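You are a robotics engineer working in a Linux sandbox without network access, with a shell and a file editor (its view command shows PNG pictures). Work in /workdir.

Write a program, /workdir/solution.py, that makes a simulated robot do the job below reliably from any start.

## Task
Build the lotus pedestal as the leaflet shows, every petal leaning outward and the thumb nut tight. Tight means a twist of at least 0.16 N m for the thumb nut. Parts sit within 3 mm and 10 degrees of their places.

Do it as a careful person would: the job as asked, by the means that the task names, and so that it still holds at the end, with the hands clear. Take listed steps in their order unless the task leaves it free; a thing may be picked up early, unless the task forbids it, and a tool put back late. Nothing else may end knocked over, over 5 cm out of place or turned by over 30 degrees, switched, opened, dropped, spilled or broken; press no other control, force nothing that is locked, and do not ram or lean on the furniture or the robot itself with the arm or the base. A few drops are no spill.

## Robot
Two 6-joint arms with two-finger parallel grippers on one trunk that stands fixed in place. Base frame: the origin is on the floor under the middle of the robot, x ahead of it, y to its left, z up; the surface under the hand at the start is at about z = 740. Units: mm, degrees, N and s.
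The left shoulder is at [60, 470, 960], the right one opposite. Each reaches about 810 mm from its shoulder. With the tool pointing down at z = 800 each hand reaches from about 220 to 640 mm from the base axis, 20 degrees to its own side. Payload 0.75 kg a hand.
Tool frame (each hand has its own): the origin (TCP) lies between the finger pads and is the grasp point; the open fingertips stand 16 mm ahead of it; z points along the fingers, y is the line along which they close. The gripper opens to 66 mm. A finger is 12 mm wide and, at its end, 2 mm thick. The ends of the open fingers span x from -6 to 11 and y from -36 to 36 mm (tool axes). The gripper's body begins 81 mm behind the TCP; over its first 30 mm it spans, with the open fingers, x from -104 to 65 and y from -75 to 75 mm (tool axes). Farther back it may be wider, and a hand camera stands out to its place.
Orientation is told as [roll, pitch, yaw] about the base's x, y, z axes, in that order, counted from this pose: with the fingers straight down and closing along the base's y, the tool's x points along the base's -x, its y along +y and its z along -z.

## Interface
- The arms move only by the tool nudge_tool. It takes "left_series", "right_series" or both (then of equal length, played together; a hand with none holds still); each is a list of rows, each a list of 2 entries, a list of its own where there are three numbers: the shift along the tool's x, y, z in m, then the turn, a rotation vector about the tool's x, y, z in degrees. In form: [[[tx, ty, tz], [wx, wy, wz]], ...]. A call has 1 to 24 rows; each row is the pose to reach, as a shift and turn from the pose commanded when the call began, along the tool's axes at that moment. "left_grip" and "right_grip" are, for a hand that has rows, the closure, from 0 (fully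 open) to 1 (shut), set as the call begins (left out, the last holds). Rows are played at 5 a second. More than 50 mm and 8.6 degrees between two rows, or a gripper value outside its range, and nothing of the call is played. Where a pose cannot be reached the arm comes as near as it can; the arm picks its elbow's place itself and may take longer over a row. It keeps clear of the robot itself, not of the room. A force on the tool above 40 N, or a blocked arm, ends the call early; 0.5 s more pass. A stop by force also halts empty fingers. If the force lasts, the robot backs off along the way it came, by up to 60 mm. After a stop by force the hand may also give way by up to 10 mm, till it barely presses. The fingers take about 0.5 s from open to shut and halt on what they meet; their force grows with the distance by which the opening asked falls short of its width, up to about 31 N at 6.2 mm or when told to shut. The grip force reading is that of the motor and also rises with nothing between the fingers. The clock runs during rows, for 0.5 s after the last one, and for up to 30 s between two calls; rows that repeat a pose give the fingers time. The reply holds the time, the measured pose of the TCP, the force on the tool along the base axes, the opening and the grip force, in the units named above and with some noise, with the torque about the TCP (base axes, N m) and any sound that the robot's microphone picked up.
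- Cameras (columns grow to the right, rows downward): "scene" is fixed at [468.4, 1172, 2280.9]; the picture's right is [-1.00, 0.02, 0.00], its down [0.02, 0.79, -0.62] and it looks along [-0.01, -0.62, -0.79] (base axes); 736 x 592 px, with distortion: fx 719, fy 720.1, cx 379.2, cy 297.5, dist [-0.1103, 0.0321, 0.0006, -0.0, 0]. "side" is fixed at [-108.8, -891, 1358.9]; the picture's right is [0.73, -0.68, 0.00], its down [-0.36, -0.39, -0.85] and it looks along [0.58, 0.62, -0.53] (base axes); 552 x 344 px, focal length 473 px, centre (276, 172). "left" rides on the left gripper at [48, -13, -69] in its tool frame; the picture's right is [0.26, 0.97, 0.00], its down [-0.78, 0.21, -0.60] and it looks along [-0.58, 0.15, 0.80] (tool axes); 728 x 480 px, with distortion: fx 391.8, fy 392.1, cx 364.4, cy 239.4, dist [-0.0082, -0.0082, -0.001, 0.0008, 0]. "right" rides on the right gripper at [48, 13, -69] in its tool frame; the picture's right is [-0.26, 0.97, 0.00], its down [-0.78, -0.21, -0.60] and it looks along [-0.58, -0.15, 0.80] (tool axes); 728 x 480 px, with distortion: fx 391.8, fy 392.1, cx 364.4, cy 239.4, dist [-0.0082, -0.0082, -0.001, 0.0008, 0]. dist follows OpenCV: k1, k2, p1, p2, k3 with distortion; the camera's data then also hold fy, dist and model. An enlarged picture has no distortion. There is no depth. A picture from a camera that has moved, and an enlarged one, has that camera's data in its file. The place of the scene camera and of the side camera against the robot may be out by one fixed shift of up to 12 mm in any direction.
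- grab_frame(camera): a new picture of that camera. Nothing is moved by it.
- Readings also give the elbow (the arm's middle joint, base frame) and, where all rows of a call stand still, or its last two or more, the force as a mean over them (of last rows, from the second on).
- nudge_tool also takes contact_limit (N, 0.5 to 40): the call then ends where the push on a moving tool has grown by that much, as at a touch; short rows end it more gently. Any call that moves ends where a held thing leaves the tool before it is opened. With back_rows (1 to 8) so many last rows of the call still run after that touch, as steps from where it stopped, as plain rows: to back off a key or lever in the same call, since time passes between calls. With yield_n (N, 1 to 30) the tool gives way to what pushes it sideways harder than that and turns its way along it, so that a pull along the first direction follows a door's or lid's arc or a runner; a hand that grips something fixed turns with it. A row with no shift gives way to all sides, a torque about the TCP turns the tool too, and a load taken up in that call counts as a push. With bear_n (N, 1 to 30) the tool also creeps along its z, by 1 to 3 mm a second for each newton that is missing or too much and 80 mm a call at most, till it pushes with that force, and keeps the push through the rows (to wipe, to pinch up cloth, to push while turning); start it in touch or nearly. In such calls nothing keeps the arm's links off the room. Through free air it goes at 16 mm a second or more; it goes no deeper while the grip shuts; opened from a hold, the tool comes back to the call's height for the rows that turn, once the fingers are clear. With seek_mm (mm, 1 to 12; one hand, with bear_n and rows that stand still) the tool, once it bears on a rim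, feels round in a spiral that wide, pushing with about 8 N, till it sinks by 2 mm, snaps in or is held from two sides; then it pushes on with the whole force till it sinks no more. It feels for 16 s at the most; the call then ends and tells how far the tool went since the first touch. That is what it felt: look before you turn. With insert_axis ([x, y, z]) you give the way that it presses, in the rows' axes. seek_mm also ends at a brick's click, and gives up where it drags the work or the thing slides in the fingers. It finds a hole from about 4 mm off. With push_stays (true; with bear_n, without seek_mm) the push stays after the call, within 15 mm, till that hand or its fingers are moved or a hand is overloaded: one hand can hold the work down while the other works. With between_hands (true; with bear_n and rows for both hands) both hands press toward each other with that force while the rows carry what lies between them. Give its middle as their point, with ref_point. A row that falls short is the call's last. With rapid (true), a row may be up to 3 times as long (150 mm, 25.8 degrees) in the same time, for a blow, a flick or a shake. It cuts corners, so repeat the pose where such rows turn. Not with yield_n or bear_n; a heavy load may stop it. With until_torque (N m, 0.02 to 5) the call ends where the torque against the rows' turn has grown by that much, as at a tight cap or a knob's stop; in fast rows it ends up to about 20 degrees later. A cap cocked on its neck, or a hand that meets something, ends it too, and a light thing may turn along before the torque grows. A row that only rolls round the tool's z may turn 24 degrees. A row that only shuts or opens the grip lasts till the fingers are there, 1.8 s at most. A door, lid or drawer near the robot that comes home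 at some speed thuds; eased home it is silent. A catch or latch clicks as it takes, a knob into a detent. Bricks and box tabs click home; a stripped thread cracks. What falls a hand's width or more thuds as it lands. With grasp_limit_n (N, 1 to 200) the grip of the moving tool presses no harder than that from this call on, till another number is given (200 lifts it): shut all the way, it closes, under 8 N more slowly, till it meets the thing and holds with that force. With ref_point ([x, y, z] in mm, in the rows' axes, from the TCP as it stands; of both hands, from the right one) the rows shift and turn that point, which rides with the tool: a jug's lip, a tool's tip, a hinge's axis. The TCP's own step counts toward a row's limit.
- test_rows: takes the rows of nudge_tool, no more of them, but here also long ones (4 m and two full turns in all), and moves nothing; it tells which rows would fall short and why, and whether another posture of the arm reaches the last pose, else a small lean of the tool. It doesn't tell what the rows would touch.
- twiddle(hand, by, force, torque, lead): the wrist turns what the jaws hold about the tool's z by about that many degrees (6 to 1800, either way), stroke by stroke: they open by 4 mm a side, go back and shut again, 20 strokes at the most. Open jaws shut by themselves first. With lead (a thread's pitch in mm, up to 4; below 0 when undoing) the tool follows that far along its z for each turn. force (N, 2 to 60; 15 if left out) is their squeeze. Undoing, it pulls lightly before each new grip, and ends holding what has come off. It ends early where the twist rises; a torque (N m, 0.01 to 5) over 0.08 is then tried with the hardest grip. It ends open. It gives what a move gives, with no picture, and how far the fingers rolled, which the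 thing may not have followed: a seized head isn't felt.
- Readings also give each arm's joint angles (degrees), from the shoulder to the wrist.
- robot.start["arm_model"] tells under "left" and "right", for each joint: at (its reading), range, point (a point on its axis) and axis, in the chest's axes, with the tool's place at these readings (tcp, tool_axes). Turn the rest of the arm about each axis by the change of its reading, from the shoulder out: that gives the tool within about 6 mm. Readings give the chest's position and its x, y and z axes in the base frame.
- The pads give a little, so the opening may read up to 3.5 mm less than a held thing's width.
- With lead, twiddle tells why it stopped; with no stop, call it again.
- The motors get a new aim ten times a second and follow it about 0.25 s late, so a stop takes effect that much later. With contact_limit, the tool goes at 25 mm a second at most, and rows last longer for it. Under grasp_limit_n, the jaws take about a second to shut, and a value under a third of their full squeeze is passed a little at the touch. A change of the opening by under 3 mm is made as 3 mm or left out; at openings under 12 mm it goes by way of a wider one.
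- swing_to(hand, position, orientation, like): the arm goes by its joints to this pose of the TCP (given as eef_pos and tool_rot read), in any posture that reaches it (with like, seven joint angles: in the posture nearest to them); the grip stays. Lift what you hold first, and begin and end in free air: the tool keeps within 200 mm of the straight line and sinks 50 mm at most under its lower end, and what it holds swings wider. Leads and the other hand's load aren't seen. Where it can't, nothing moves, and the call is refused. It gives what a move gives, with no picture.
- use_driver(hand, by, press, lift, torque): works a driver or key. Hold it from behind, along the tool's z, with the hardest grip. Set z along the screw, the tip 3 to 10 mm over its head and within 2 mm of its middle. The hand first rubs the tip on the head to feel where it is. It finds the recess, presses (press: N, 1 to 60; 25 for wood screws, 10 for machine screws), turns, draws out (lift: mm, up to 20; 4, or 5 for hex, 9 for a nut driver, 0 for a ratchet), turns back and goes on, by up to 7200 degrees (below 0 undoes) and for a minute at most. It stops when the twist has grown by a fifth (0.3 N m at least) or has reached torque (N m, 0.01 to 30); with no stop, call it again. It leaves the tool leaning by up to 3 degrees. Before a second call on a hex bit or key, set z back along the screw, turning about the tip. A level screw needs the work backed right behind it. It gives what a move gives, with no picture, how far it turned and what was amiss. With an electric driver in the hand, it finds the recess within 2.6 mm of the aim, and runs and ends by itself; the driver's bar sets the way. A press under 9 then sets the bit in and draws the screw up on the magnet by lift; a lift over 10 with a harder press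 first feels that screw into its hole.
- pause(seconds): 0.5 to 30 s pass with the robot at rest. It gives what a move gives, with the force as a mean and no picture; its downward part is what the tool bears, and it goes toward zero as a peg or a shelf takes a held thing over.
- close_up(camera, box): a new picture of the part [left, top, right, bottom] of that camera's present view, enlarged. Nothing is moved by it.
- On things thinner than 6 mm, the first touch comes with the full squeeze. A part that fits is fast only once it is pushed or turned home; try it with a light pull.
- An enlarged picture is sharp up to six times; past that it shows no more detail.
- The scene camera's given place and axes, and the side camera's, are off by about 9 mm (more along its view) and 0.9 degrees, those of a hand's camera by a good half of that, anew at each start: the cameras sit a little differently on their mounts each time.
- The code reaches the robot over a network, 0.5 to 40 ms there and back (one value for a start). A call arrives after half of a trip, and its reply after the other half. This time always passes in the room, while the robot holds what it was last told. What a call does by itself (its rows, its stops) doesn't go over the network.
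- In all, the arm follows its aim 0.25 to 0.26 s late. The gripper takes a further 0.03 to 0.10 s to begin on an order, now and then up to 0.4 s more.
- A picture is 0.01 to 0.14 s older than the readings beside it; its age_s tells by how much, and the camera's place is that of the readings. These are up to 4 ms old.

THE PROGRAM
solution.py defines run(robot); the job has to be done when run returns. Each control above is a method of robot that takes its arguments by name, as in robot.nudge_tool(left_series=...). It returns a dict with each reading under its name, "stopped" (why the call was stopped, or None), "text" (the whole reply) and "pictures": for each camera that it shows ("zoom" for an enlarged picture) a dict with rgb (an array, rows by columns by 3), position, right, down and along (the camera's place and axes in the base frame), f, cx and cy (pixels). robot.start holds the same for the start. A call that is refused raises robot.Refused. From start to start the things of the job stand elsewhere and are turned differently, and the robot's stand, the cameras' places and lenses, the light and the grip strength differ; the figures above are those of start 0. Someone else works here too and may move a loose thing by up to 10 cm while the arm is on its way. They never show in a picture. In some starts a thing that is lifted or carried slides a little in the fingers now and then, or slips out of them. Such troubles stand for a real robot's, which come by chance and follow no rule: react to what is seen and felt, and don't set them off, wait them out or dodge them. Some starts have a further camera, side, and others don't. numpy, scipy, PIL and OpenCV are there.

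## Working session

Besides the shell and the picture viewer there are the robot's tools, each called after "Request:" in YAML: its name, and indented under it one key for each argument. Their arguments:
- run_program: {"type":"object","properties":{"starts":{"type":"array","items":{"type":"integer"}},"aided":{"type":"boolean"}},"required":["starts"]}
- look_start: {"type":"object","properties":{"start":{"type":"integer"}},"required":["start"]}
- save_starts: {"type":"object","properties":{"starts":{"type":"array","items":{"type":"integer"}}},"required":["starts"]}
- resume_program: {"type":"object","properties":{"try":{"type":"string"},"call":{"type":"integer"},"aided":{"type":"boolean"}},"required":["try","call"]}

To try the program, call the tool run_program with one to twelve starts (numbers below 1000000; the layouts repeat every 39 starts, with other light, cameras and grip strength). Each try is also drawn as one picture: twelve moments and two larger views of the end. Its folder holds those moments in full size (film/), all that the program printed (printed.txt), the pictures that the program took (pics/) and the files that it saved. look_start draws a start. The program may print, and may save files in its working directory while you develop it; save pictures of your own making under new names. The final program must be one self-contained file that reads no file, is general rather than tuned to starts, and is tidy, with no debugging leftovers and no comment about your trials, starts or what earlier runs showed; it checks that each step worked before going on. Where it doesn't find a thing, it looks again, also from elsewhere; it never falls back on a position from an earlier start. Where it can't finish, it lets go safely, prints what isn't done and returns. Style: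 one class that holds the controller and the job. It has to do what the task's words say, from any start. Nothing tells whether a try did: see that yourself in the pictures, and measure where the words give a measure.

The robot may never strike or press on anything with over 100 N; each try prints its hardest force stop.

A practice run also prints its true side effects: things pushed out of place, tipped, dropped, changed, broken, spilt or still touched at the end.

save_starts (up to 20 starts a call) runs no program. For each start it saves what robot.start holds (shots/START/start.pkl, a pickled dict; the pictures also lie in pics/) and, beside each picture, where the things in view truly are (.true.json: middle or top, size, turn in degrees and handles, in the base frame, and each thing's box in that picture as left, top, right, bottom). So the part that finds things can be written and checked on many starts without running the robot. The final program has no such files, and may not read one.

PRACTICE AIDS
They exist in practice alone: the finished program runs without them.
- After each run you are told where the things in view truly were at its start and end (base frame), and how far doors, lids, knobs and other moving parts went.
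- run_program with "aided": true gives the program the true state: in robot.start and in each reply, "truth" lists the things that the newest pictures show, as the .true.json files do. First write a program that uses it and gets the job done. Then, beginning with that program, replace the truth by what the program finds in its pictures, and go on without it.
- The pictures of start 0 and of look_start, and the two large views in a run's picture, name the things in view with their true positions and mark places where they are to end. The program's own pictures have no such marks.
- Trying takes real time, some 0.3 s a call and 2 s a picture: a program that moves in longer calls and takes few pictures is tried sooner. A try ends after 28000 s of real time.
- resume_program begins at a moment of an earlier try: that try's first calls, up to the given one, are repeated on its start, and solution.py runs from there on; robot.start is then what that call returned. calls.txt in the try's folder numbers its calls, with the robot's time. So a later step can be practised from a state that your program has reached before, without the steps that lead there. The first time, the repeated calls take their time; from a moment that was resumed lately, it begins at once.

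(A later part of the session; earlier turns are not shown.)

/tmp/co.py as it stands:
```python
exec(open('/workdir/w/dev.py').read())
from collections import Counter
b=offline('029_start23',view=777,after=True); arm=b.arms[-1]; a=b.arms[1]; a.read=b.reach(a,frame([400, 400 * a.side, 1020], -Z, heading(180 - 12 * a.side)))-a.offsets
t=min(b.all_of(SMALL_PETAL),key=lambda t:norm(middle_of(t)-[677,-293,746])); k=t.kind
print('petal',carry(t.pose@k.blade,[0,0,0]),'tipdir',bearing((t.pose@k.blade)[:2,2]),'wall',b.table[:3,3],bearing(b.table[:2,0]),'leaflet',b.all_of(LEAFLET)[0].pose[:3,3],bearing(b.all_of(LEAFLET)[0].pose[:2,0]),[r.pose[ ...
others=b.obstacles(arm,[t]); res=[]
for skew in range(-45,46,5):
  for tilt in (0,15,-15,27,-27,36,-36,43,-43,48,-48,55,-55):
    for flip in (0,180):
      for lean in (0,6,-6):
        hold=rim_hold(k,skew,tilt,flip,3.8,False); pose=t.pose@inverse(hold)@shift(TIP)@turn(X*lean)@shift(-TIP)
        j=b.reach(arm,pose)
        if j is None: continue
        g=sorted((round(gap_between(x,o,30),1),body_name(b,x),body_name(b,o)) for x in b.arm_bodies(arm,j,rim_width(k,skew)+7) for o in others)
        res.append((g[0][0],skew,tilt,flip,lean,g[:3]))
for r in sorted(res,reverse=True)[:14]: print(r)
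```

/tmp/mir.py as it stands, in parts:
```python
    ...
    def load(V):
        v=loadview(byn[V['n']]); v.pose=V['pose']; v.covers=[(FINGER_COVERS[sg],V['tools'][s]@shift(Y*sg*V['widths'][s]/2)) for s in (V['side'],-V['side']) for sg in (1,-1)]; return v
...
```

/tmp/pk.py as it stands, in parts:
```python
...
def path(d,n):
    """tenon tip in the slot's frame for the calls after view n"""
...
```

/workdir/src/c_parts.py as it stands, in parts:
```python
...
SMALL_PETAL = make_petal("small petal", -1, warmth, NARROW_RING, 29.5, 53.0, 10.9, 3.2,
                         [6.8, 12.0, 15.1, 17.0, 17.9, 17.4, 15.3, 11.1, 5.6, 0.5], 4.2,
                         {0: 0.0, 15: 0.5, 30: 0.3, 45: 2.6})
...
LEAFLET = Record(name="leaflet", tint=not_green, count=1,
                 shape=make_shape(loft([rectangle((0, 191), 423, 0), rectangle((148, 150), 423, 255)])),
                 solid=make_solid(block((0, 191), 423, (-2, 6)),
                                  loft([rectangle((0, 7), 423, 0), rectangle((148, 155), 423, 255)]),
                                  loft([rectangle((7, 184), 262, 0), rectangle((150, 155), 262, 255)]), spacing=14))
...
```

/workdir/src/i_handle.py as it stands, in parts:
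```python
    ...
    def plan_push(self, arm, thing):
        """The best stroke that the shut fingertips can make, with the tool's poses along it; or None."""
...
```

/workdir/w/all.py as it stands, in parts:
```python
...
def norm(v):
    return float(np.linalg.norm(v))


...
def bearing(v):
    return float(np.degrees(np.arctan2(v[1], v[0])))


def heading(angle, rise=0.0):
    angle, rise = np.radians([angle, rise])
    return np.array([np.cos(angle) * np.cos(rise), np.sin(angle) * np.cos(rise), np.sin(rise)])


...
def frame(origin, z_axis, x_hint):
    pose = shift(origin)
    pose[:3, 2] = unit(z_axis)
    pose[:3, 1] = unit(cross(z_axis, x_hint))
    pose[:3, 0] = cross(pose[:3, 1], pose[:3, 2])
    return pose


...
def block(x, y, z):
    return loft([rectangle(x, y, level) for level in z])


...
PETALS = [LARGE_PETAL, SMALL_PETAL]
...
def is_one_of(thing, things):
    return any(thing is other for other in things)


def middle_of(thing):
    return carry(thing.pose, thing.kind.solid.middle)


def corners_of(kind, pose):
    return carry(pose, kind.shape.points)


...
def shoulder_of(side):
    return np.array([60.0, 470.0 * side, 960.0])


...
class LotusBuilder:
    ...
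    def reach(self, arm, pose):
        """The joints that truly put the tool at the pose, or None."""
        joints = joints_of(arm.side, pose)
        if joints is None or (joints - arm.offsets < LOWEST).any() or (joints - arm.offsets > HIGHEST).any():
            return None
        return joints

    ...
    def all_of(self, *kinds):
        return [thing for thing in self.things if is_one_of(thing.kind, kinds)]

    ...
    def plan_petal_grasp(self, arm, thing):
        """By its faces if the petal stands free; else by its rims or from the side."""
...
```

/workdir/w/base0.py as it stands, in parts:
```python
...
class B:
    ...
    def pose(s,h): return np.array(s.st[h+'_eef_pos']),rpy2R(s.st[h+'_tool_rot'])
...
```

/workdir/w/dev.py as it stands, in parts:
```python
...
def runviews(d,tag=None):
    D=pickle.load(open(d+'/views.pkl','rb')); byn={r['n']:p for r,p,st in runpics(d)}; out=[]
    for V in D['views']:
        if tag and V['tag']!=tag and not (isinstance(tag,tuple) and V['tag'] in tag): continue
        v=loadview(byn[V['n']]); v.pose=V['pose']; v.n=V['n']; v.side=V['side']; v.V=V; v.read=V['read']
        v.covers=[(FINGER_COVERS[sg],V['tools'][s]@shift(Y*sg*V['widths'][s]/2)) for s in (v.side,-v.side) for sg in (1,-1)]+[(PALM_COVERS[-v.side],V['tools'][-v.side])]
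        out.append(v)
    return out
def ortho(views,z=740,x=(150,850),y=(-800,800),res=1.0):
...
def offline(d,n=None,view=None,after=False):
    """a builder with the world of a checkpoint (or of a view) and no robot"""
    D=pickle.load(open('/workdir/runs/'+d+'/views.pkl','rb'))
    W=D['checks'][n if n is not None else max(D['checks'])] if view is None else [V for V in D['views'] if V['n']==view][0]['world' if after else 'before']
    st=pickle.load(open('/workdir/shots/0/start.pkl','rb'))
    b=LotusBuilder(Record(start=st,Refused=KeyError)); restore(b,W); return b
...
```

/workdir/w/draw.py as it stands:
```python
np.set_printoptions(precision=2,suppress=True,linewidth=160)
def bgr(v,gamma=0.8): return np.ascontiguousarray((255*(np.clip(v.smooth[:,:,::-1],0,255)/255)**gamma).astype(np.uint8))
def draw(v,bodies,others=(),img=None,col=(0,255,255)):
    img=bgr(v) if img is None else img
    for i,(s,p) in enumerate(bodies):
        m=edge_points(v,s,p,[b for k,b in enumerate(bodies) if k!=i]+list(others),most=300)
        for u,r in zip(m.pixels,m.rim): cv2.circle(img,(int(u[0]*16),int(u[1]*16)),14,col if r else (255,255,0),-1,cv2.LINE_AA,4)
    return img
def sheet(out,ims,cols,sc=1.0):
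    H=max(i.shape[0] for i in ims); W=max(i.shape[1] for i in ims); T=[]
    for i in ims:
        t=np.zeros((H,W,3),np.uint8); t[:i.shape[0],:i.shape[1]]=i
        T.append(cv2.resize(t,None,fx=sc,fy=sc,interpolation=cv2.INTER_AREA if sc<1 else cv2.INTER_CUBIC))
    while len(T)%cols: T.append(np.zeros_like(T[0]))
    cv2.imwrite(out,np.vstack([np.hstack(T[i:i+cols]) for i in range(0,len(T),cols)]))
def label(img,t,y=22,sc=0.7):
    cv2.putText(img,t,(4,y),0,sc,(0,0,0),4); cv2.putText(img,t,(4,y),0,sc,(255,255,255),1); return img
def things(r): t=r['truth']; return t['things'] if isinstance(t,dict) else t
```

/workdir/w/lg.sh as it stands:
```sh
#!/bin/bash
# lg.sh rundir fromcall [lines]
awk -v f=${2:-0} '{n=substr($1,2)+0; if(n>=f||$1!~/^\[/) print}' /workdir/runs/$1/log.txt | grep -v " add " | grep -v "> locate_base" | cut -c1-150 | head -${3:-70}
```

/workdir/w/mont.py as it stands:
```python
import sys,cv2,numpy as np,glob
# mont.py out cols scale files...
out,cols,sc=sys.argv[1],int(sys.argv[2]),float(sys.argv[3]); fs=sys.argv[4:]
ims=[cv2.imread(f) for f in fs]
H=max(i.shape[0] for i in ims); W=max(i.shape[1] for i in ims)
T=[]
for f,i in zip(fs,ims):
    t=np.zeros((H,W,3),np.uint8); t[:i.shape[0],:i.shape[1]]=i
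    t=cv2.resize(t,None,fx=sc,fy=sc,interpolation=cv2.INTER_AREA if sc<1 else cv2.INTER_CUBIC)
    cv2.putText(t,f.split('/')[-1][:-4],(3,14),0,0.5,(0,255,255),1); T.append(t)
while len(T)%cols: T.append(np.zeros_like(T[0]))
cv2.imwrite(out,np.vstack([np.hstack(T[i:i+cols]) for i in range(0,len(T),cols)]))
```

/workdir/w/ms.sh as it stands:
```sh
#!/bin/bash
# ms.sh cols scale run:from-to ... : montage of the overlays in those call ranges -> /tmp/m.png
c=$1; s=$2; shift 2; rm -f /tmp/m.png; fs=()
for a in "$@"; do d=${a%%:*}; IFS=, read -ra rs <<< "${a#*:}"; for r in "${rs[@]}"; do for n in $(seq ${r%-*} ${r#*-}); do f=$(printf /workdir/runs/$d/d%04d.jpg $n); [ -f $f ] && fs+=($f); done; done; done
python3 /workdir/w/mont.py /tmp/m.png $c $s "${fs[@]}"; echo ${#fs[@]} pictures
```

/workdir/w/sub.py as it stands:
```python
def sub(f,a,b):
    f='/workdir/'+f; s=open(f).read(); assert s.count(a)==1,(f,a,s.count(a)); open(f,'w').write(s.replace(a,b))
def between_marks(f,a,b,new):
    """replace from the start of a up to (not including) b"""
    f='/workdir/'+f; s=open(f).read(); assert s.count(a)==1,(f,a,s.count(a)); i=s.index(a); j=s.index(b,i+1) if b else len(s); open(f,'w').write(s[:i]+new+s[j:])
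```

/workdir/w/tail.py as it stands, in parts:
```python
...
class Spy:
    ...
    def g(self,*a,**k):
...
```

```bash
cd /workdir && ls shots | head -50 | tr '\n' ' '; ls shots/23 shots/23/pics
```

```text
0 1 10 11 12 13 14 15 16 17 18 19 2 20 21 22 23 24 25 26 27 28 29 3 30 31 32 33 34 35 36 37 38 4 5 6 7 8 9 shots/23:
pics
start.pkl

shots/23/pics:
000_left.json
000_left.png
000_left.true.json
000_right.json
000_right.png
000_right.true.json
000_scene.json
000_scene.png
000_scene.true.json
000_side.json
000_side.png
000_side.true.json
```

```bash
cd /workdir && rm -f /tmp/m.png; bash w/ms.sh 2 0.9 029_start23:544,610,611,640; python3 /tmp/co.py | cut -c1-220
```

```text
1 pictures
petal [ 651.42 -295.24  745.53] tipdir -174.75116110796588 wall [693.85 -45.7  740.  ] -0.5 leaflet [499.38 -58.85 742.23] -0.5139573108693164 [array([553.7 , 298.94, 740.06]), array([ 560.3 , -387.79,  740.4 ])]
(1.8, -40, 48, 180, -6, [(1.8, 'palm', 'small rack'), (2.5, 'finger', 'leaflet'), (2.9, 'finger', 'small rack')])
(1.8, -40, 43, 180, -6, [(1.8, 'finger', 'leaflet'), (4.2, 'finger', 'small rack'), (7.4, 'palm', 'wall')])
(1.6, -45, 48, 180, -6, [(1.6, 'finger', 'small rack'), (1.8, 'palm', 'small rack'), (3.4, 'finger', 'leaflet')])
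(1.1, -45, 48, 180, 0, [(1.1, 'finger', 'small rack'), (1.4, 'finger', 'leaflet'), (1.7, 'palm', 'small rack')])
(0.8, -40, 36, 0, 6, [(0.8, 'finger', 'leaflet'), (2.5, 'palm', 'wall'), (7.7, 'finger', 'wall')])
(0.7, -35, 48, 180, -6, [(0.7, 'finger', 'leaflet'), (1.8, 'palm', 'small rack'), (3.7, 'finger', 'small rack')])
(0.5, -45, 43, 180, 0, [(0.5, 'finger', 'leaflet'), (5.1, 'finger', 'small rack'), (9.7, 'palm', 'leaflet')])
(0.3, -40, 36, 180, -6, [(0.3, 'palm', 'wall'), (0.8, 'finger', 'leaflet'), (6.1, 'finger', 'wall')])
(0.1, -35, 43, 180, -6, [(0.1, 'finger', 'leaflet'), (6.8, 'finger', 'small rack'), (9.6, 'palm', 'leaflet')])
(0.0, -45, 43, 180, -6, [(0.0, 'palm', 'wall'), (1.8, 'finger', 'small rack'), (2.9, 'finger', 'leaflet')])
(-0.5, -40, 48, 180, 0, [(-0.5, 'finger', 'leaflet'), (1.6, 'palm', 'small rack'), (2.2, 'finger', 'small rack')])
(-0.6, -35, 36, 180, -6, [(-0.6, 'finger', 'leaflet'), (1.5, 'palm', 'wall'), (6.2, 'palm', 'leaflet')])
(-0.6, -35, 36, 0, 6, [(-0.6, 'finger', 'leaflet'), (8.0, 'palm', 'leaflet'), (8.8, 'finger', 'small rack')])
(-0.7, 10, 15, 0, 6, [(-0.7, 'palm', 'wall'), (-0.3, 'finger', 'leaflet'), (1.3, 'forearm', 'leaflet')])
```

View /tmp/m.png

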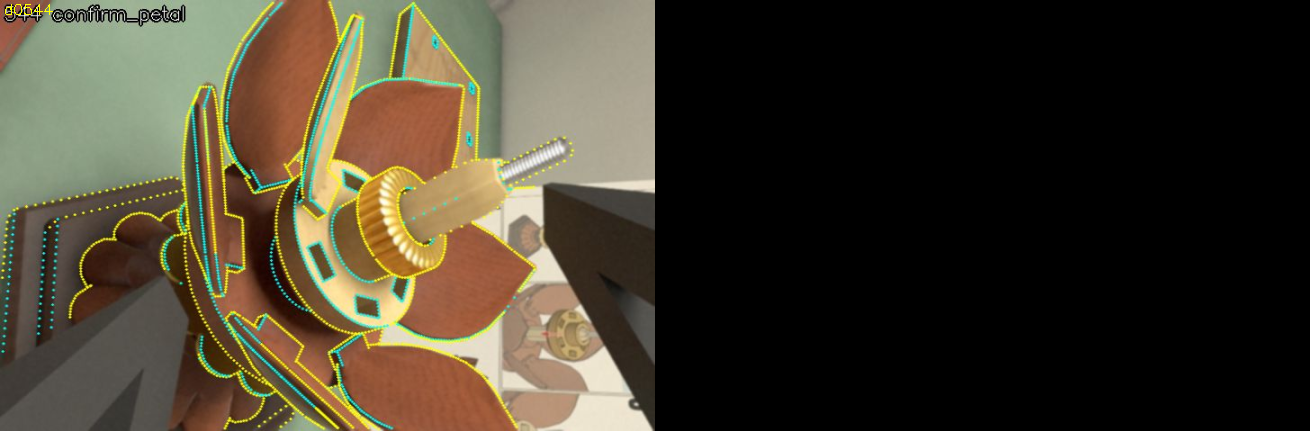

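```bash
cd /workdir && ls runs/029_start23/d0*.jpg | awk -F/ '{print $3}' | tr '\n' ' ' | grep -o "d0[56][0-9][0-9]" | tr '\n' ' '; rm -f /tmp/m.png; bash w/ms.sh 2 0.9 029_start23:546,612,614,644
```

```text
d0503 d0505 d0507 d0514 d0518 d0527 d0529 d0533 d0535 d0541 d0544 d0546 d0548 d0554 d0558 d0566 d0568 d0572 d0575 d0583 d0586 d0588 d0590 d0600 d0602 d0604 d0612 d0616 d0624 d0626 d0630 d0633 d0639 d0642 d0646 d0648 d0656 d0659 d0666 d0669 d0673 d0675 d0681 d0684 d0686 d0688 d0699 2 pictures
```

View /tmp/m.png

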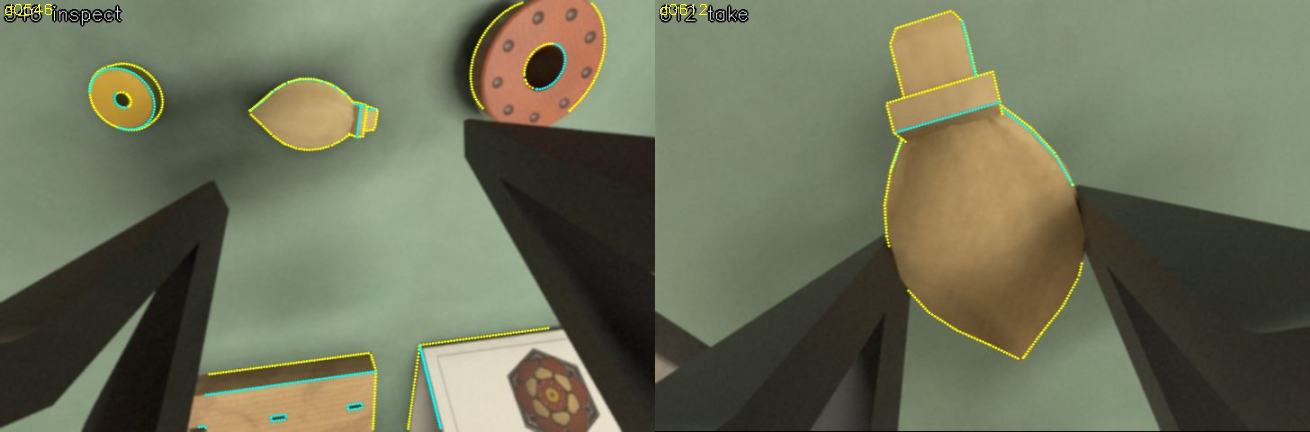

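```bash
cd /workdir && rm -f /tmp/m.png; bash w/ms.sh 2 0.9 029_start23:702,777,782,803
```

```text
4 pictures
```

View /tmp/m.png

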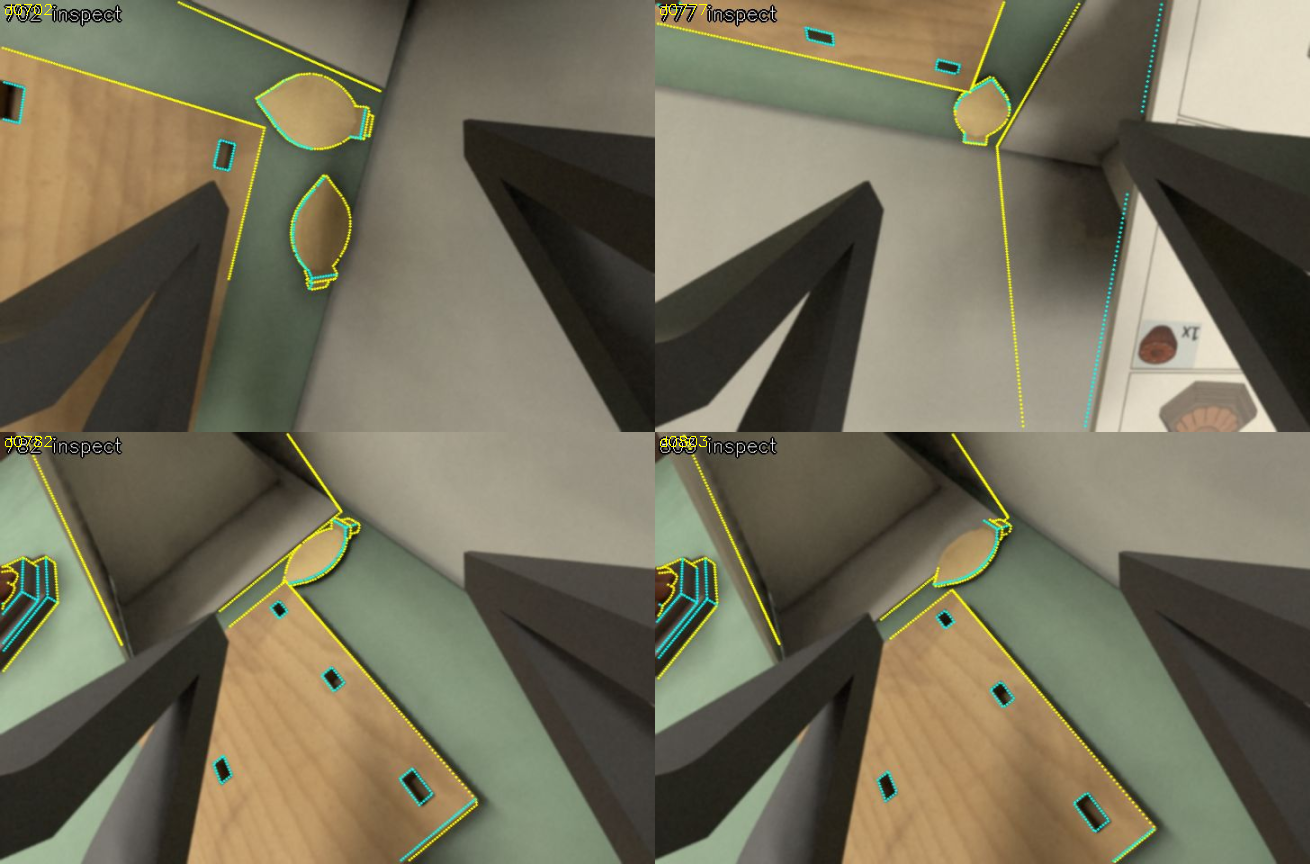

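```bash
cd /workdir && cat > /tmp/e3.py <<'E'
exec(open('/workdir/w/sub.py').read())
sub('src/c_parts.py','block((0, 191), 423, (-2, 6)),','block((0, 191), 423, (-8, -3)),')
E
python3 /tmp/e3.py; cat > /tmp/c2.py <<'E'
exec(open('/workdir/w/dev.py').read())
np.set_printoptions(precision=1,suppress=True,linewidth=200)
for view in (702,777,803,843):
    b=offline('029_start23',view=view,after=True); arm=b.arms[-1]; a=b.arms[1]; a.read=b.reach(a,frame([400, 400 * a.side, 1020], -Z, heading(180 - 12 * a.side)))-a.offsets
    t=min(b.all_of(SMALL_PETAL),key=lambda t:norm(middle_of(t)-[677,-293,746])); k=t.kind
    print(view,'leaflet z',b.all_of(LEAFLET)[0].pose[2,3],'petal',middle_of(t))
    for f in (0,3):
        t.failures=f
        t0=time.time(); g=b.plan_petal_grasp(arm,t); print(' grasp',g and (g.style,round(g.cost,2),round(g.room,1),g.risk),round(time.time()-t0,1))
        t0=time.time(); s=b.plan_push(arm,t); print(' push',s and (round(s.worth,1),s.change,s.path[[0,-1]].ravel(),s.poses[0][:3,2]),round(time.time()-t0,1))
E
python3 /tmp/c2.py; python3 /tmp/co.py | cut -c1-200 | head -8
```

```text
702 leaflet z 742.2313198642576 petal [ 654.2 -295.   745.1]
 grasp ((-45, 36, 0), np.float64(6.88), 1.9, 2.6) 0.3
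 push None 1.9
 grasp ((-45, 36, 0), np.float64(6.88), 1.9, 2.6) 0.3
 push None 2.6
777 leaflet z 742.2313198642576 petal [ 654.1 -295.   745. ]
 grasp ((-45, 43, 180), np.float64(6.68), 4.1, 2.6) 0.4
 push None 2.2
 grasp ((-45, 43, 180), np.float64(6.68), 4.1, 2.6) 0.4
 push None 3.3
803 leaflet z 742.2313198642576 petal [ 651.  -280.   744.9]
 grasp None 0.3
 push (np.float64(6.4), array([ 7.8, -6.7,  0. ,  0. ,  0. , 12.7]), array([ 619. , -261. ,  741.5,  636.3, -271. ,  741.5]), array([ 0.3,  0.5, -0.8])) 3.3
 grasp None 0.3
 push (np.float64(6.2), array([ 7.9, -7.5,  0. ,  0. ,  0. , 14. ]), array([ 622.8, -257.6,  741.5,  637.3, -271.4,  741.5]), array([ 0.3,  0.5, -0.8])) 3.3
843 leaflet z 742.2313198642576 petal [ 651.  -280.2  745. ]
 grasp None 0.3
 push (np.float64(6.3), array([ 7.7, -6.7,  0. ,  0. ,  0. , 12.9]), array([ 619. , -261.2,  741.5,  636.3, -271.2,  741.5]), array([ 0.3,  0.5, -0.8])) 2.9
 grasp None 0.2
 push (np.float64(6.1), array([ 7.8, -7.5,  0. ,  0. ,  0. , 14. ]), array([ 622.8, -257.9,  741.5,  637.3, -271.6,  741.5]), array([ 0.3,  0.5, -0.8])) 3.3
petal [ 651.42 -295.24  745.53] tipdir -174.75116110796588 wall [693.85 -45.7  740.  ] -0.5 leaflet [499.38 -58.85 742.23] -0.5139573108693164 [array([553.7 , 298.94, 740.06]), array([ 560.3 , -387.79
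(5.9, -35, 43, 180, -6, [(5.9, 'finger', 'leaflet'), (6.8, 'finger', 'small rack'), (9.6, 'palm', 'leaflet')])
(5.8, -35, 36, 0, 6, [(5.8, 'finger', 'leaflet'), (8.0, 'palm', 'leaflet'), (8.8, 'finger', 'small rack')])
(4.9, -40, 43, 180, 0, [(4.9, 'finger', 'leaflet'), (6.3, 'finger', 'small rack'), (7.3, 'palm', 'leaflet')])
(4.9, -45, 43, 180, 0, [(4.9, 'finger', 'leaflet'), (5.1, 'finger', 'small rack'), (9.7, 'palm', 'leaflet')])
(4.8, -30, 43, 180, -6, [(4.8, 'finger', 'leaflet'), (4.9, 'palm', 'leaflet'), (8.8, 'finger', 'small rack')])
(4.7, -45, 36, 0, 0, [(4.7, 'finger', 'leaflet'), (5.9, 'palm', 'wall'), (6.6, 'finger', 'small rack')])
(4.5, 5, 27, 0, 6, [(4.5, 'finger', 'leaflet'), (5.1, 'finger', 'small rack'), (11.9, 'palm', 'leaflet')])
```

```bash
cd /workdir && ls -d runs/*_start6 runs/*_start5 runs/*_start0; ls w/x*.py; for f in w/x7.py w/x8.py; do echo "== $f"; cat $f | head -40; done; cat src/e_arm.py
```

```text
runs/010_start5
runs/011_start0
runs/011_start6
runs/012_start0
runs/013_start0
runs/014_start0
runs/015_start0
runs/016_start0
runs/017_start0
runs/018_start0
runs/018_start5
runs/024_start0
runs/024_start5
runs/024_start6
runs/025_start6
runs/027_start0
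w/x1.py
w/x10.py
w/x11.py
w/x12.py
w/x2.py
w/x3.py
w/x4.py
w/x5.py
w/x6.py
w/x7.py
w/x8.py
w/x9.py
== w/x7.py
def experiment(b):
    b.look_around(); CHECK[SPY.n]=world(b); out=[]
    print('missing',[(k.name,k.count-len(b.all_of(k))) for k in b.missing(LOOSE+RACKS)])
    def easy(t):
        keep=b.things; b.things=[o for o in keep if o is t or not is_one_of(o.kind,LOOSE)]
        g=b.plan_petal_grasp(b.arms[1 if t.pose[1,3]>-40*t.kind.side else -1],t); b.things=keep
        return g is not None and g.risk<1
    hard=[(t.kind,middle_of(t)) for t in b.all_of(*PETALS) if not easy(t)]; note('HARD',[h[1] for h in hard])
    for kind,m in hard[:3]:
        arm=b.arms[1 if m[1]>-40*kind.side else -1]; n0=SPY.n
        for k in range(6):
            t=min(b.all_of(kind),key=lambda t:norm(middle_of(t)-m)); CHECK[SPY.n]=world(b)
            try: b.fetch(arm,t)
            except RuntimeError: pass
            if arm.load: break
            if is_one_of(t,b.things): m=middle_of(t)
        out.append((n0,k+1 if arm.load else 'FAIL'))
        if arm.load: b.attempt(b.lay_down,arm)
        if SPY.last['time_s']>520: break
    print(out)
== w/x8.py
FORCE=[200,None]
_grip=LotusBuilder.grip
def grip(self,arm,width,force=200):
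    if width==0 and FORCE[1] is not None:
        thing,grasp=FORCE[1]; FORCE[1]=None
        v=self.look(arm,corners_of(thing.kind,thing.pose),12)
        f=fit_across([v],thing.kind,thing.pose,[3,3,3,6,6,6],self.shapes([thing]))
        want=self.tool(arm)@grasp.hold; t=self.tool(arm)
        tips=carry(t,[[x,s*arm.width/2,16] for x in(-1.5,9.3) for s in (1,-1)])[:,2]-TABLE
        pre=f'sup {f.support:.2f} off(tool) {np.round(t[:3,:3].T@(carry(f.pose,thing.kind.blade[:3,3])-carry(want,thing.kind.blade[:3,3])),1)} tips {np.round(tips,1)}'
        w=_grip(self,arm,width,FORCE[0])
        self.look(arm,corners_of(thing.kind,thing.pose),12)
        note('TRIAL',grasp.style,'force',FORCE[0],'want',grasp.width,'got',w,pre)
        return w
    return _grip(self,arm,width,force)
LotusBuilder.grip=grip
def experiment(b):
    b.look_around()
    rng=np.random.default_rng(int(abs(b.base.pose[0,3])*1000))
    styles=[(45,36),(45,15),(30,36),(30,15),(15,27),(0,43),(45,43)]
    plan=[(s,t,f) for s,t in styles for f in (200,8)]
    arm=b.arms[-1]; kind=SMALL_PETAL
    for k in rng.permutation(len(plan)):
        skew,tilt,force=plan[k]
        if b.clock>600: break
        try:
            gs=lambda:[g for g in rim_grasps(kind,False) if abs(g.style[0])==skew and abs(g.style[1])==tilt]
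            things=sorted([t for t in b.all_of(kind) if t.pose[2,3]<TABLE+16 and angle_between(t.pose[:3,2],Z)>30],key=lambda t:t.failures)
            thing=next((t for t in things if next(b.clear_grasps(arm,t,gs()),None)),None)
            if thing is None:
                thing,_=b.handiest(kind); b.fetch(arm,thing)
                if arm.load: b.lay_down(arm)
                continue
            thing=b.inspect(arm,thing); thing.failures+=2
            grasp=need(next(b.clear_grasps(arm,thing,gs()),None),'no grasp')
            FORCE[:]=force,(thing,grasp)
            b.take(arm,thing,grasp)
            note('HELD',arm.width)
            b.lay_down(arm)
        except RuntimeError as e:
# ---------------------------------------------------------------- arm kinematics
# side is 1 for the left arm and -1 for the right one; joints are the six that move.

UPPER_ARM, ELBOW_OFFSET, FOREARM, HAND = 305.9, 11.24, 300.0, 199.9
LOWEST = np.array([-100, -60, 19, -170, 10, -171.0])
HIGHEST = np.array([130, 69.4, 150, 170, 121, 171.0])


def shoulder_of(side):
    return np.array([60.0, 470.0 * side, 960.0])


def about_z(angle):
    c, s = np.cos(np.radians(angle)), np.sin(np.radians(angle))
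    return np.array([[c, -s, 0], [s, c, 0], [0, 0, 1.0]])


def about_y(angle):
    c, s = np.cos(np.radians(angle)), np.sin(np.radians(angle))
    return np.array([[c, 0, s], [0, 1.0, 0], [-s, 0, c]])


def elbow_of(side, joints):
    return shoulder_of(side) + UPPER_ARM * heading(-side * joints[0], 90 - joints[1] - ELBOW_OFFSET)


def tool_of(side, joints):
    forearm = about_z(-side * joints[0]) @ about_y(joints[1] + joints[2])
    pose = np.eye(4)
    pose[:3, :3] = forearm @ about_z(-side * joints[3]) @ about_y(joints[4]) @ about_z(-side * joints[5])
    pose[:3, 3] = elbow_of(side, joints) + FOREARM * forearm[:, 2] + HAND * pose[:3, 2]
    return pose


def joints_of(side, pose):
    """The joints for a tool pose with the wrist bent forward, or None beyond the arm's length."""
    wrist = pose[:3, 3] - HAND * pose[:3, 2] - shoulder_of(side)
    cosine = (wrist @ wrist - UPPER_ARM ** 2 - FOREARM ** 2) / (2 * UPPER_ARM * FOREARM)
    if abs(cosine) > 1:
        return None
    bend = np.arccos(cosine)
    lean = np.arctan2(norm(wrist[:2]), wrist[2]) - np.arctan2(FOREARM * np.sin(bend), UPPER_ARM + FOREARM * cosine)
    lean, bend, swing = np.degrees(lean), np.degrees(bend), bearing(wrist)
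    r = (about_z(swing) @ about_y(lean + bend)).T @ pose[:3, :3]
    return np.array([-side * swing, lean - ELBOW_OFFSET, bend + ELBOW_OFFSET, -side * bearing(r[:2, 2]),
                     np.degrees(np.arccos(np.clip(r[2, 2], -1, 1))), -side * bearing([-r[2, 0], r[2, 1]])])


def stretch_left(side, wrists, lowest):
    """How much farther out low places of the wrist could lie, with the shoulder's joint at its lowest."""
    wrists = wrists - shoulder_of(side)
    elbow = UPPER_ARM * heading(lowest + ELBOW_OFFSET)
    return FOREARM - np.hypot(np.hypot(wrists[:, 0], wrists[:, 1]) - elbow[1], wrists[:, 2] - elbow[0])


def reading_pose(position, rotation):
    roll, pitch, yaw = rotation
    return shift(position) @ turn(Z * yaw) @ turn(Y * pitch) @ turn(X * roll) @ turn(Y * 180)


def usual_lag(side, joints):
    """How far a command leads each joint at rest: after it moved up (row 0) and down (row 1).

    Friction and sag grow with the levers on which the weights of the elbow, the wrist and the tool bear on a joint.
    """
    def heights(joints):
        tool = tool_of(side, joints)
        return np.array([elbow_of(side, joints)[2], tool[2, 3] - HAND * tool[2, 2], tool[2, 3]])

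    levers = (heights(joints) - [heights(joints + step) for step in np.eye(6)]) / np.radians(100)
    lag = np.array([[0.2, 0.35, 0.12, 0.17, 0.19, 0.26], [-0.14, -0.78, -0.15, -0.16, -0.27, -0.17]])
    lag[:, 1] -= np.array([[0.075, 0.034, 0.054], [0.235, 0.148, 0.131]]) @ levers[1]
    lag[1, 2] -= levers[2] @ [0, 0.21, 0.014]
    lag[:, 3:5] -= levers[3:5, 2] * [0.24, 0.115]
    return lag
```

```bash
cd /workdir && cat > /tmp/f6.py <<'E'
exec(open('/workdir/w/dev.py').read())
np.set_printoptions(precision=1,suppress=True,linewidth=200)
D=pickle.load(open('/workdir/runs/025_start6/views.pkl','rb')); print(sorted(D['checks']))
b=offline('025_start6',min(D['checks']))
print('table',b.table[:3,3],bearing(b.table[:2,0]),b.table_size, [a.offsets for a in b.arms.values()])
for t in b.things:
    m=middle_of(t); side=1 if m[1]>0 else -1
    print(t.kind.name,m,'r',round(norm((m-shoulder_of(side))[:2])), 'tip',round(bearing((t.pose@t.kind.blade)[:2,2])) if is_one_of(t.kind,PETALS) else '', 'near r', round(np.linalg.norm((corners_of(t.kind,t.pose)-shoulder_of(side))[:,:2],axis=1).min()))
vs=runviews('/workdir/runs/025_start6','survey'); print(len(vs))
cv2.imwrite('/tmp/o.png',ortho(vs[:14],x=(200,900),res=1.25))
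E
python3 /tmp/f6.py; bash w/lg.sh 025_start6 40 70 | cut -c1-200
```

```text
[73, 81, 85, 89, 93, 103, 107, 117, 127, 136, 147, 156, 173, 175, 179, 183, 187, 191]
table [795.5  12.4 740. ] 0.25 (np.float64(450.12164143028804), np.float64(1374.7909038790967)) [array([ 0.3,  0.1, -0. , -1.7,  0.4, -0.8]), array([-0.6, -0.2,  0.3,  2. , -0.4,  0. ])]
base [450.6  46.9 844.5] r 576 tip  near r 493
leaflet [666.4   4.  863.5] r 765 tip  near r 572
small rack [ 664.6 -333.3  748. ] r 620 tip  near r 546
small petal [ 686.7 -485.9  744.9] r 627 tip 115 near r 606
wide petal ring [ 497.4 -304.7  753.8] r 468 tip  near r 422
small petal [ 443.  -414.7  744.8] r 387 tip 166 near r 356
small petal [ 627.5 -506.1  744.9] r 569 tip -21 near r 536
flower plate [ 506.2 -148.5  748.1] r 550 tip  near r 505
large rack [662.9 358.  747.6] r 613 tip  near r 542
large petal [663.8 577.  746. ] r 613 tip -3 near r 574
large petal [638.7 498.  746.1] r 579 tip -23 near r 542
large petal [751.4 313.  746.1] r 709 tip 89 near r 681
large petal [529.8 461.5 745.5] r 470 tip -35 near r 435
narrow petal ring [409.7 363.8 752.4] r 365 tip  near r 335
large petal [526.9 350.3 745.5] r 482 tip -1 near r 443
large petal [605.2 234.1 751.5] r 594 tip 90 near r 566
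petal skirt [439.5 201.7 754.3] r 465 tip  near r 409
seed pod [ 401.1 -188.   756.1] r 443 tip  near r 414
small petal [ 758.4 -383.2  744.7] r 704 tip -137 near r 677
small petal [ 761.8 -294.7  744.7] r 723 tip -52 near r 706
small petal [ 539.7 -472.6  744.6] r 480 tip -87 near r 462
thumb nut [ 519.7 -512.6  747.2] r 462 tip  near r 447
stamen collar [ 393.3 -387.6  745.6] r 343 tip  near r 326
ribbed bead [764.7 428.2 750.5] r 706 tip  near r 679
14
[56 107s] > survey left
[73 134s] plan_petal_grasp right -> {width=36.34 cost=2.09 style=(-15,15,0) opening=48.34 room=10.00}
[73 134s] plan_petal_grasp right -> {width=35.72 cost=0.40 style=(0,0,180) opening=47.72 room=10.00}
[73 134s] plan_petal_grasp right -> {width=35.72 cost=0.55 style=(0,-15,0) opening=47.72 room=10.00}
[73 134s] plan_petal_grasp left -> {width=54.51 cost=0.43 style=(0,-28,0) opening=66 room=10.00}
[73 134s] plan_petal_grasp left -> {width=54.79 cost=1.25 style=(15,-28,0) opening=66 room=3.82}
[73 134s] plan_petal_grasp left -> None
[73 134s] plan_petal_grasp left -> {width=54.51 cost=0.01 style=(0,0,0) opening=66 room=10.00}
[73 134s] plan_petal_grasp left -> {width=54.51 cost=0.00 style=(0,0,0) opening=66 room=10.00}
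[73 134s] plan_petal_grasp left -> {width=54.79 cost=2.01 style=(-15,15,180) opening=66 room=1.00}
[73 134s] plan_petal_grasp right -> {width=42.07 cost=7.65 style=(45,40,0) opening=54.07 room=1.04}
[73 134s] plan_petal_grasp right -> None
[73 134s] plan_petal_grasp right -> {width=35.72 cost=0.44 style=(0,0,0) opening=47.72 room=10.00}
[73 134s] HARD ([751.4 313.0 746.1],[758.4 -383.2 744.7],[761.8 -294.7 744.7])
[73 134s] > fetch left large petal@[750.9 283.5 747.7]
[73 134s]  > inspect left large petal@[750.9 283.5 747.7]
[76 162s]  plan_petal_grasp left -> None
[76 162s]  plan_push left -> {worth=5.10 change=[0.8 -14.0 0.0 0.0 0.0 18.0]} cpu 5
[76 162s]  > push left large petal@[754.4 283.7 747.5] {worth=5.10 change=[0.8 -14.0 0.0 0.0 0.0 18.0]}
[78 174s]   settle left -> 0.81
[81 178s] > fetch left large petal@[764.4 271.1 747.5]
[81 178s]  > inspect left large petal@[764.4 271.1 747.5]
[85 187s]   identify_afresh large petal@[755.5 276.3 747.5] -> large petal@[755.5 276.3 747.5]
[85 187s]  plan_petal_grasp left -> None
[85 187s]  plan_push left -> None cpu 4
[85 187s]  !! fetch RuntimeError('the large petal can be neither gripped nor pushed free')
[85 187s] > fetch left large petal@[755.5 276.3 747.5]
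[85 187s]  > inspect left large petal@[755.5 276.3 747.5]
[89 199s]   identify_afresh large petal@[755.3 276.4 747.3] -> large petal@[755.3 276.4 747.3]
[89 199s]  plan_petal_grasp left -> None
[89 199s]  plan_push left -> None cpu 4
[89 199s]  !! fetch RuntimeError('the large petal can be neither gripped nor pushed free')
[89 199s] > fetch left large petal@[755.3 276.4 747.3]
[89 199s]  > inspect left large petal@[755.3 276.4 747.3]
[93 212s]   identify_afresh large petal@[755.0 276.4 747.4] -> large petal@[755.0 276.4 747.4]
[93 212s]  plan_petal_grasp left -> None
[93 212s]  plan_push left -> None cpu 5
[93 212s]  !! fetch RuntimeError('the large petal can be neither gripped nor pushed free')
[93 212s] > fetch left large petal@[755.0 276.4 747.4]
[93 212s]  > inspect left large petal@[755.0 276.4 747.4]
[97 225s]   identify_afresh large petal@[755.3 276.5 747.6] -> large petal@[755.3 276.5 747.6]
[97 225s]  plan_petal_grasp left -> None
[97 225s]  plan_push left -> {worth=-0.20 change=[-3.5 -13.3 0.0 0.0 0.0 -31.3]} cpu 4
[97 225s]  > push left large petal@[755.3 276.5 747.6] {worth=-0.20 change=[-3.5 -13.3 0.0 0.0 0.0 -31.3]}
[100 238s]   settle left -> 1.27
[103 243s] > fetch left large petal@[736.5 267.4 747.6]
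[103 243s]  > inspect left large petal@[736.5 267.4 747.6]
[107 250s]   identify_afresh large petal@[736.5 267.4 747.6] -> large petal@[752.2 262.4 747.6]
[107 250s]  plan_petal_grasp left -> None
[107 250s]  plan_push left -> None
[107 250s]  !! fetch RuntimeError('the large petal can be neither gripped nor pushed free')
[107 250s] > fetch right small petal@[775.4 -367.3 746.2]
[107 250s]  > inspect right small petal@[775.4 -367.3 746.2]
[109 258s]  plan_petal_grasp right -> {width=42.07 cost=7.47 style=(45,40,180) opening=54.07 room=0.54}
[109 258s]  > take right small petal@[777.0 -366.4 746.2] {width=42.07 cost=7.47 style=(45,40,180) opening=54.07 room=0.54}
[113 265s]   settle right -> 0.62
[114 266s]   settle right -> 0.97
[115 267s]   grip right -> 3.50
[116 269s]   grip right -> 54.60
[117 270s]   !! take RuntimeError('the grip on the small petal failed')
[117 270s] > fetch right small petal@[776.4 -366.1 746.0]
[117 270s]  > inspect right small petal@[776.4 -366.1 746.0]
[121 279s]   identify_afresh small petal@[776.4 -366.1 746.0] -> small petal@[779.9 -361.6 745.1] cpu 4
[121 279s]  plan_petal_grasp right -> None
[121 279s]  plan_push right -> {worth=1.16 change=[1.3 -13.1 0.0 0.0 0.0 -11.2]}
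[121 279s]  > push right small petal@[779.9 -361.6 745.1] {worth=1.16 change=[1.3 -13.1 0.0 0.0 0.0 -11.2]}
[124 293s]   settle right -> 1.30
[127 298s] > fetch right small petal@[782.5 -379.0 745.1]
[127 298s]  > inspect right small petal@[782.5 -379.0 745.1]
[131 307s]   identify_afresh small petal@[783.7 -379.6 745.7] -> small petal@[783.7 -379.6 745.7] cpu 4
```

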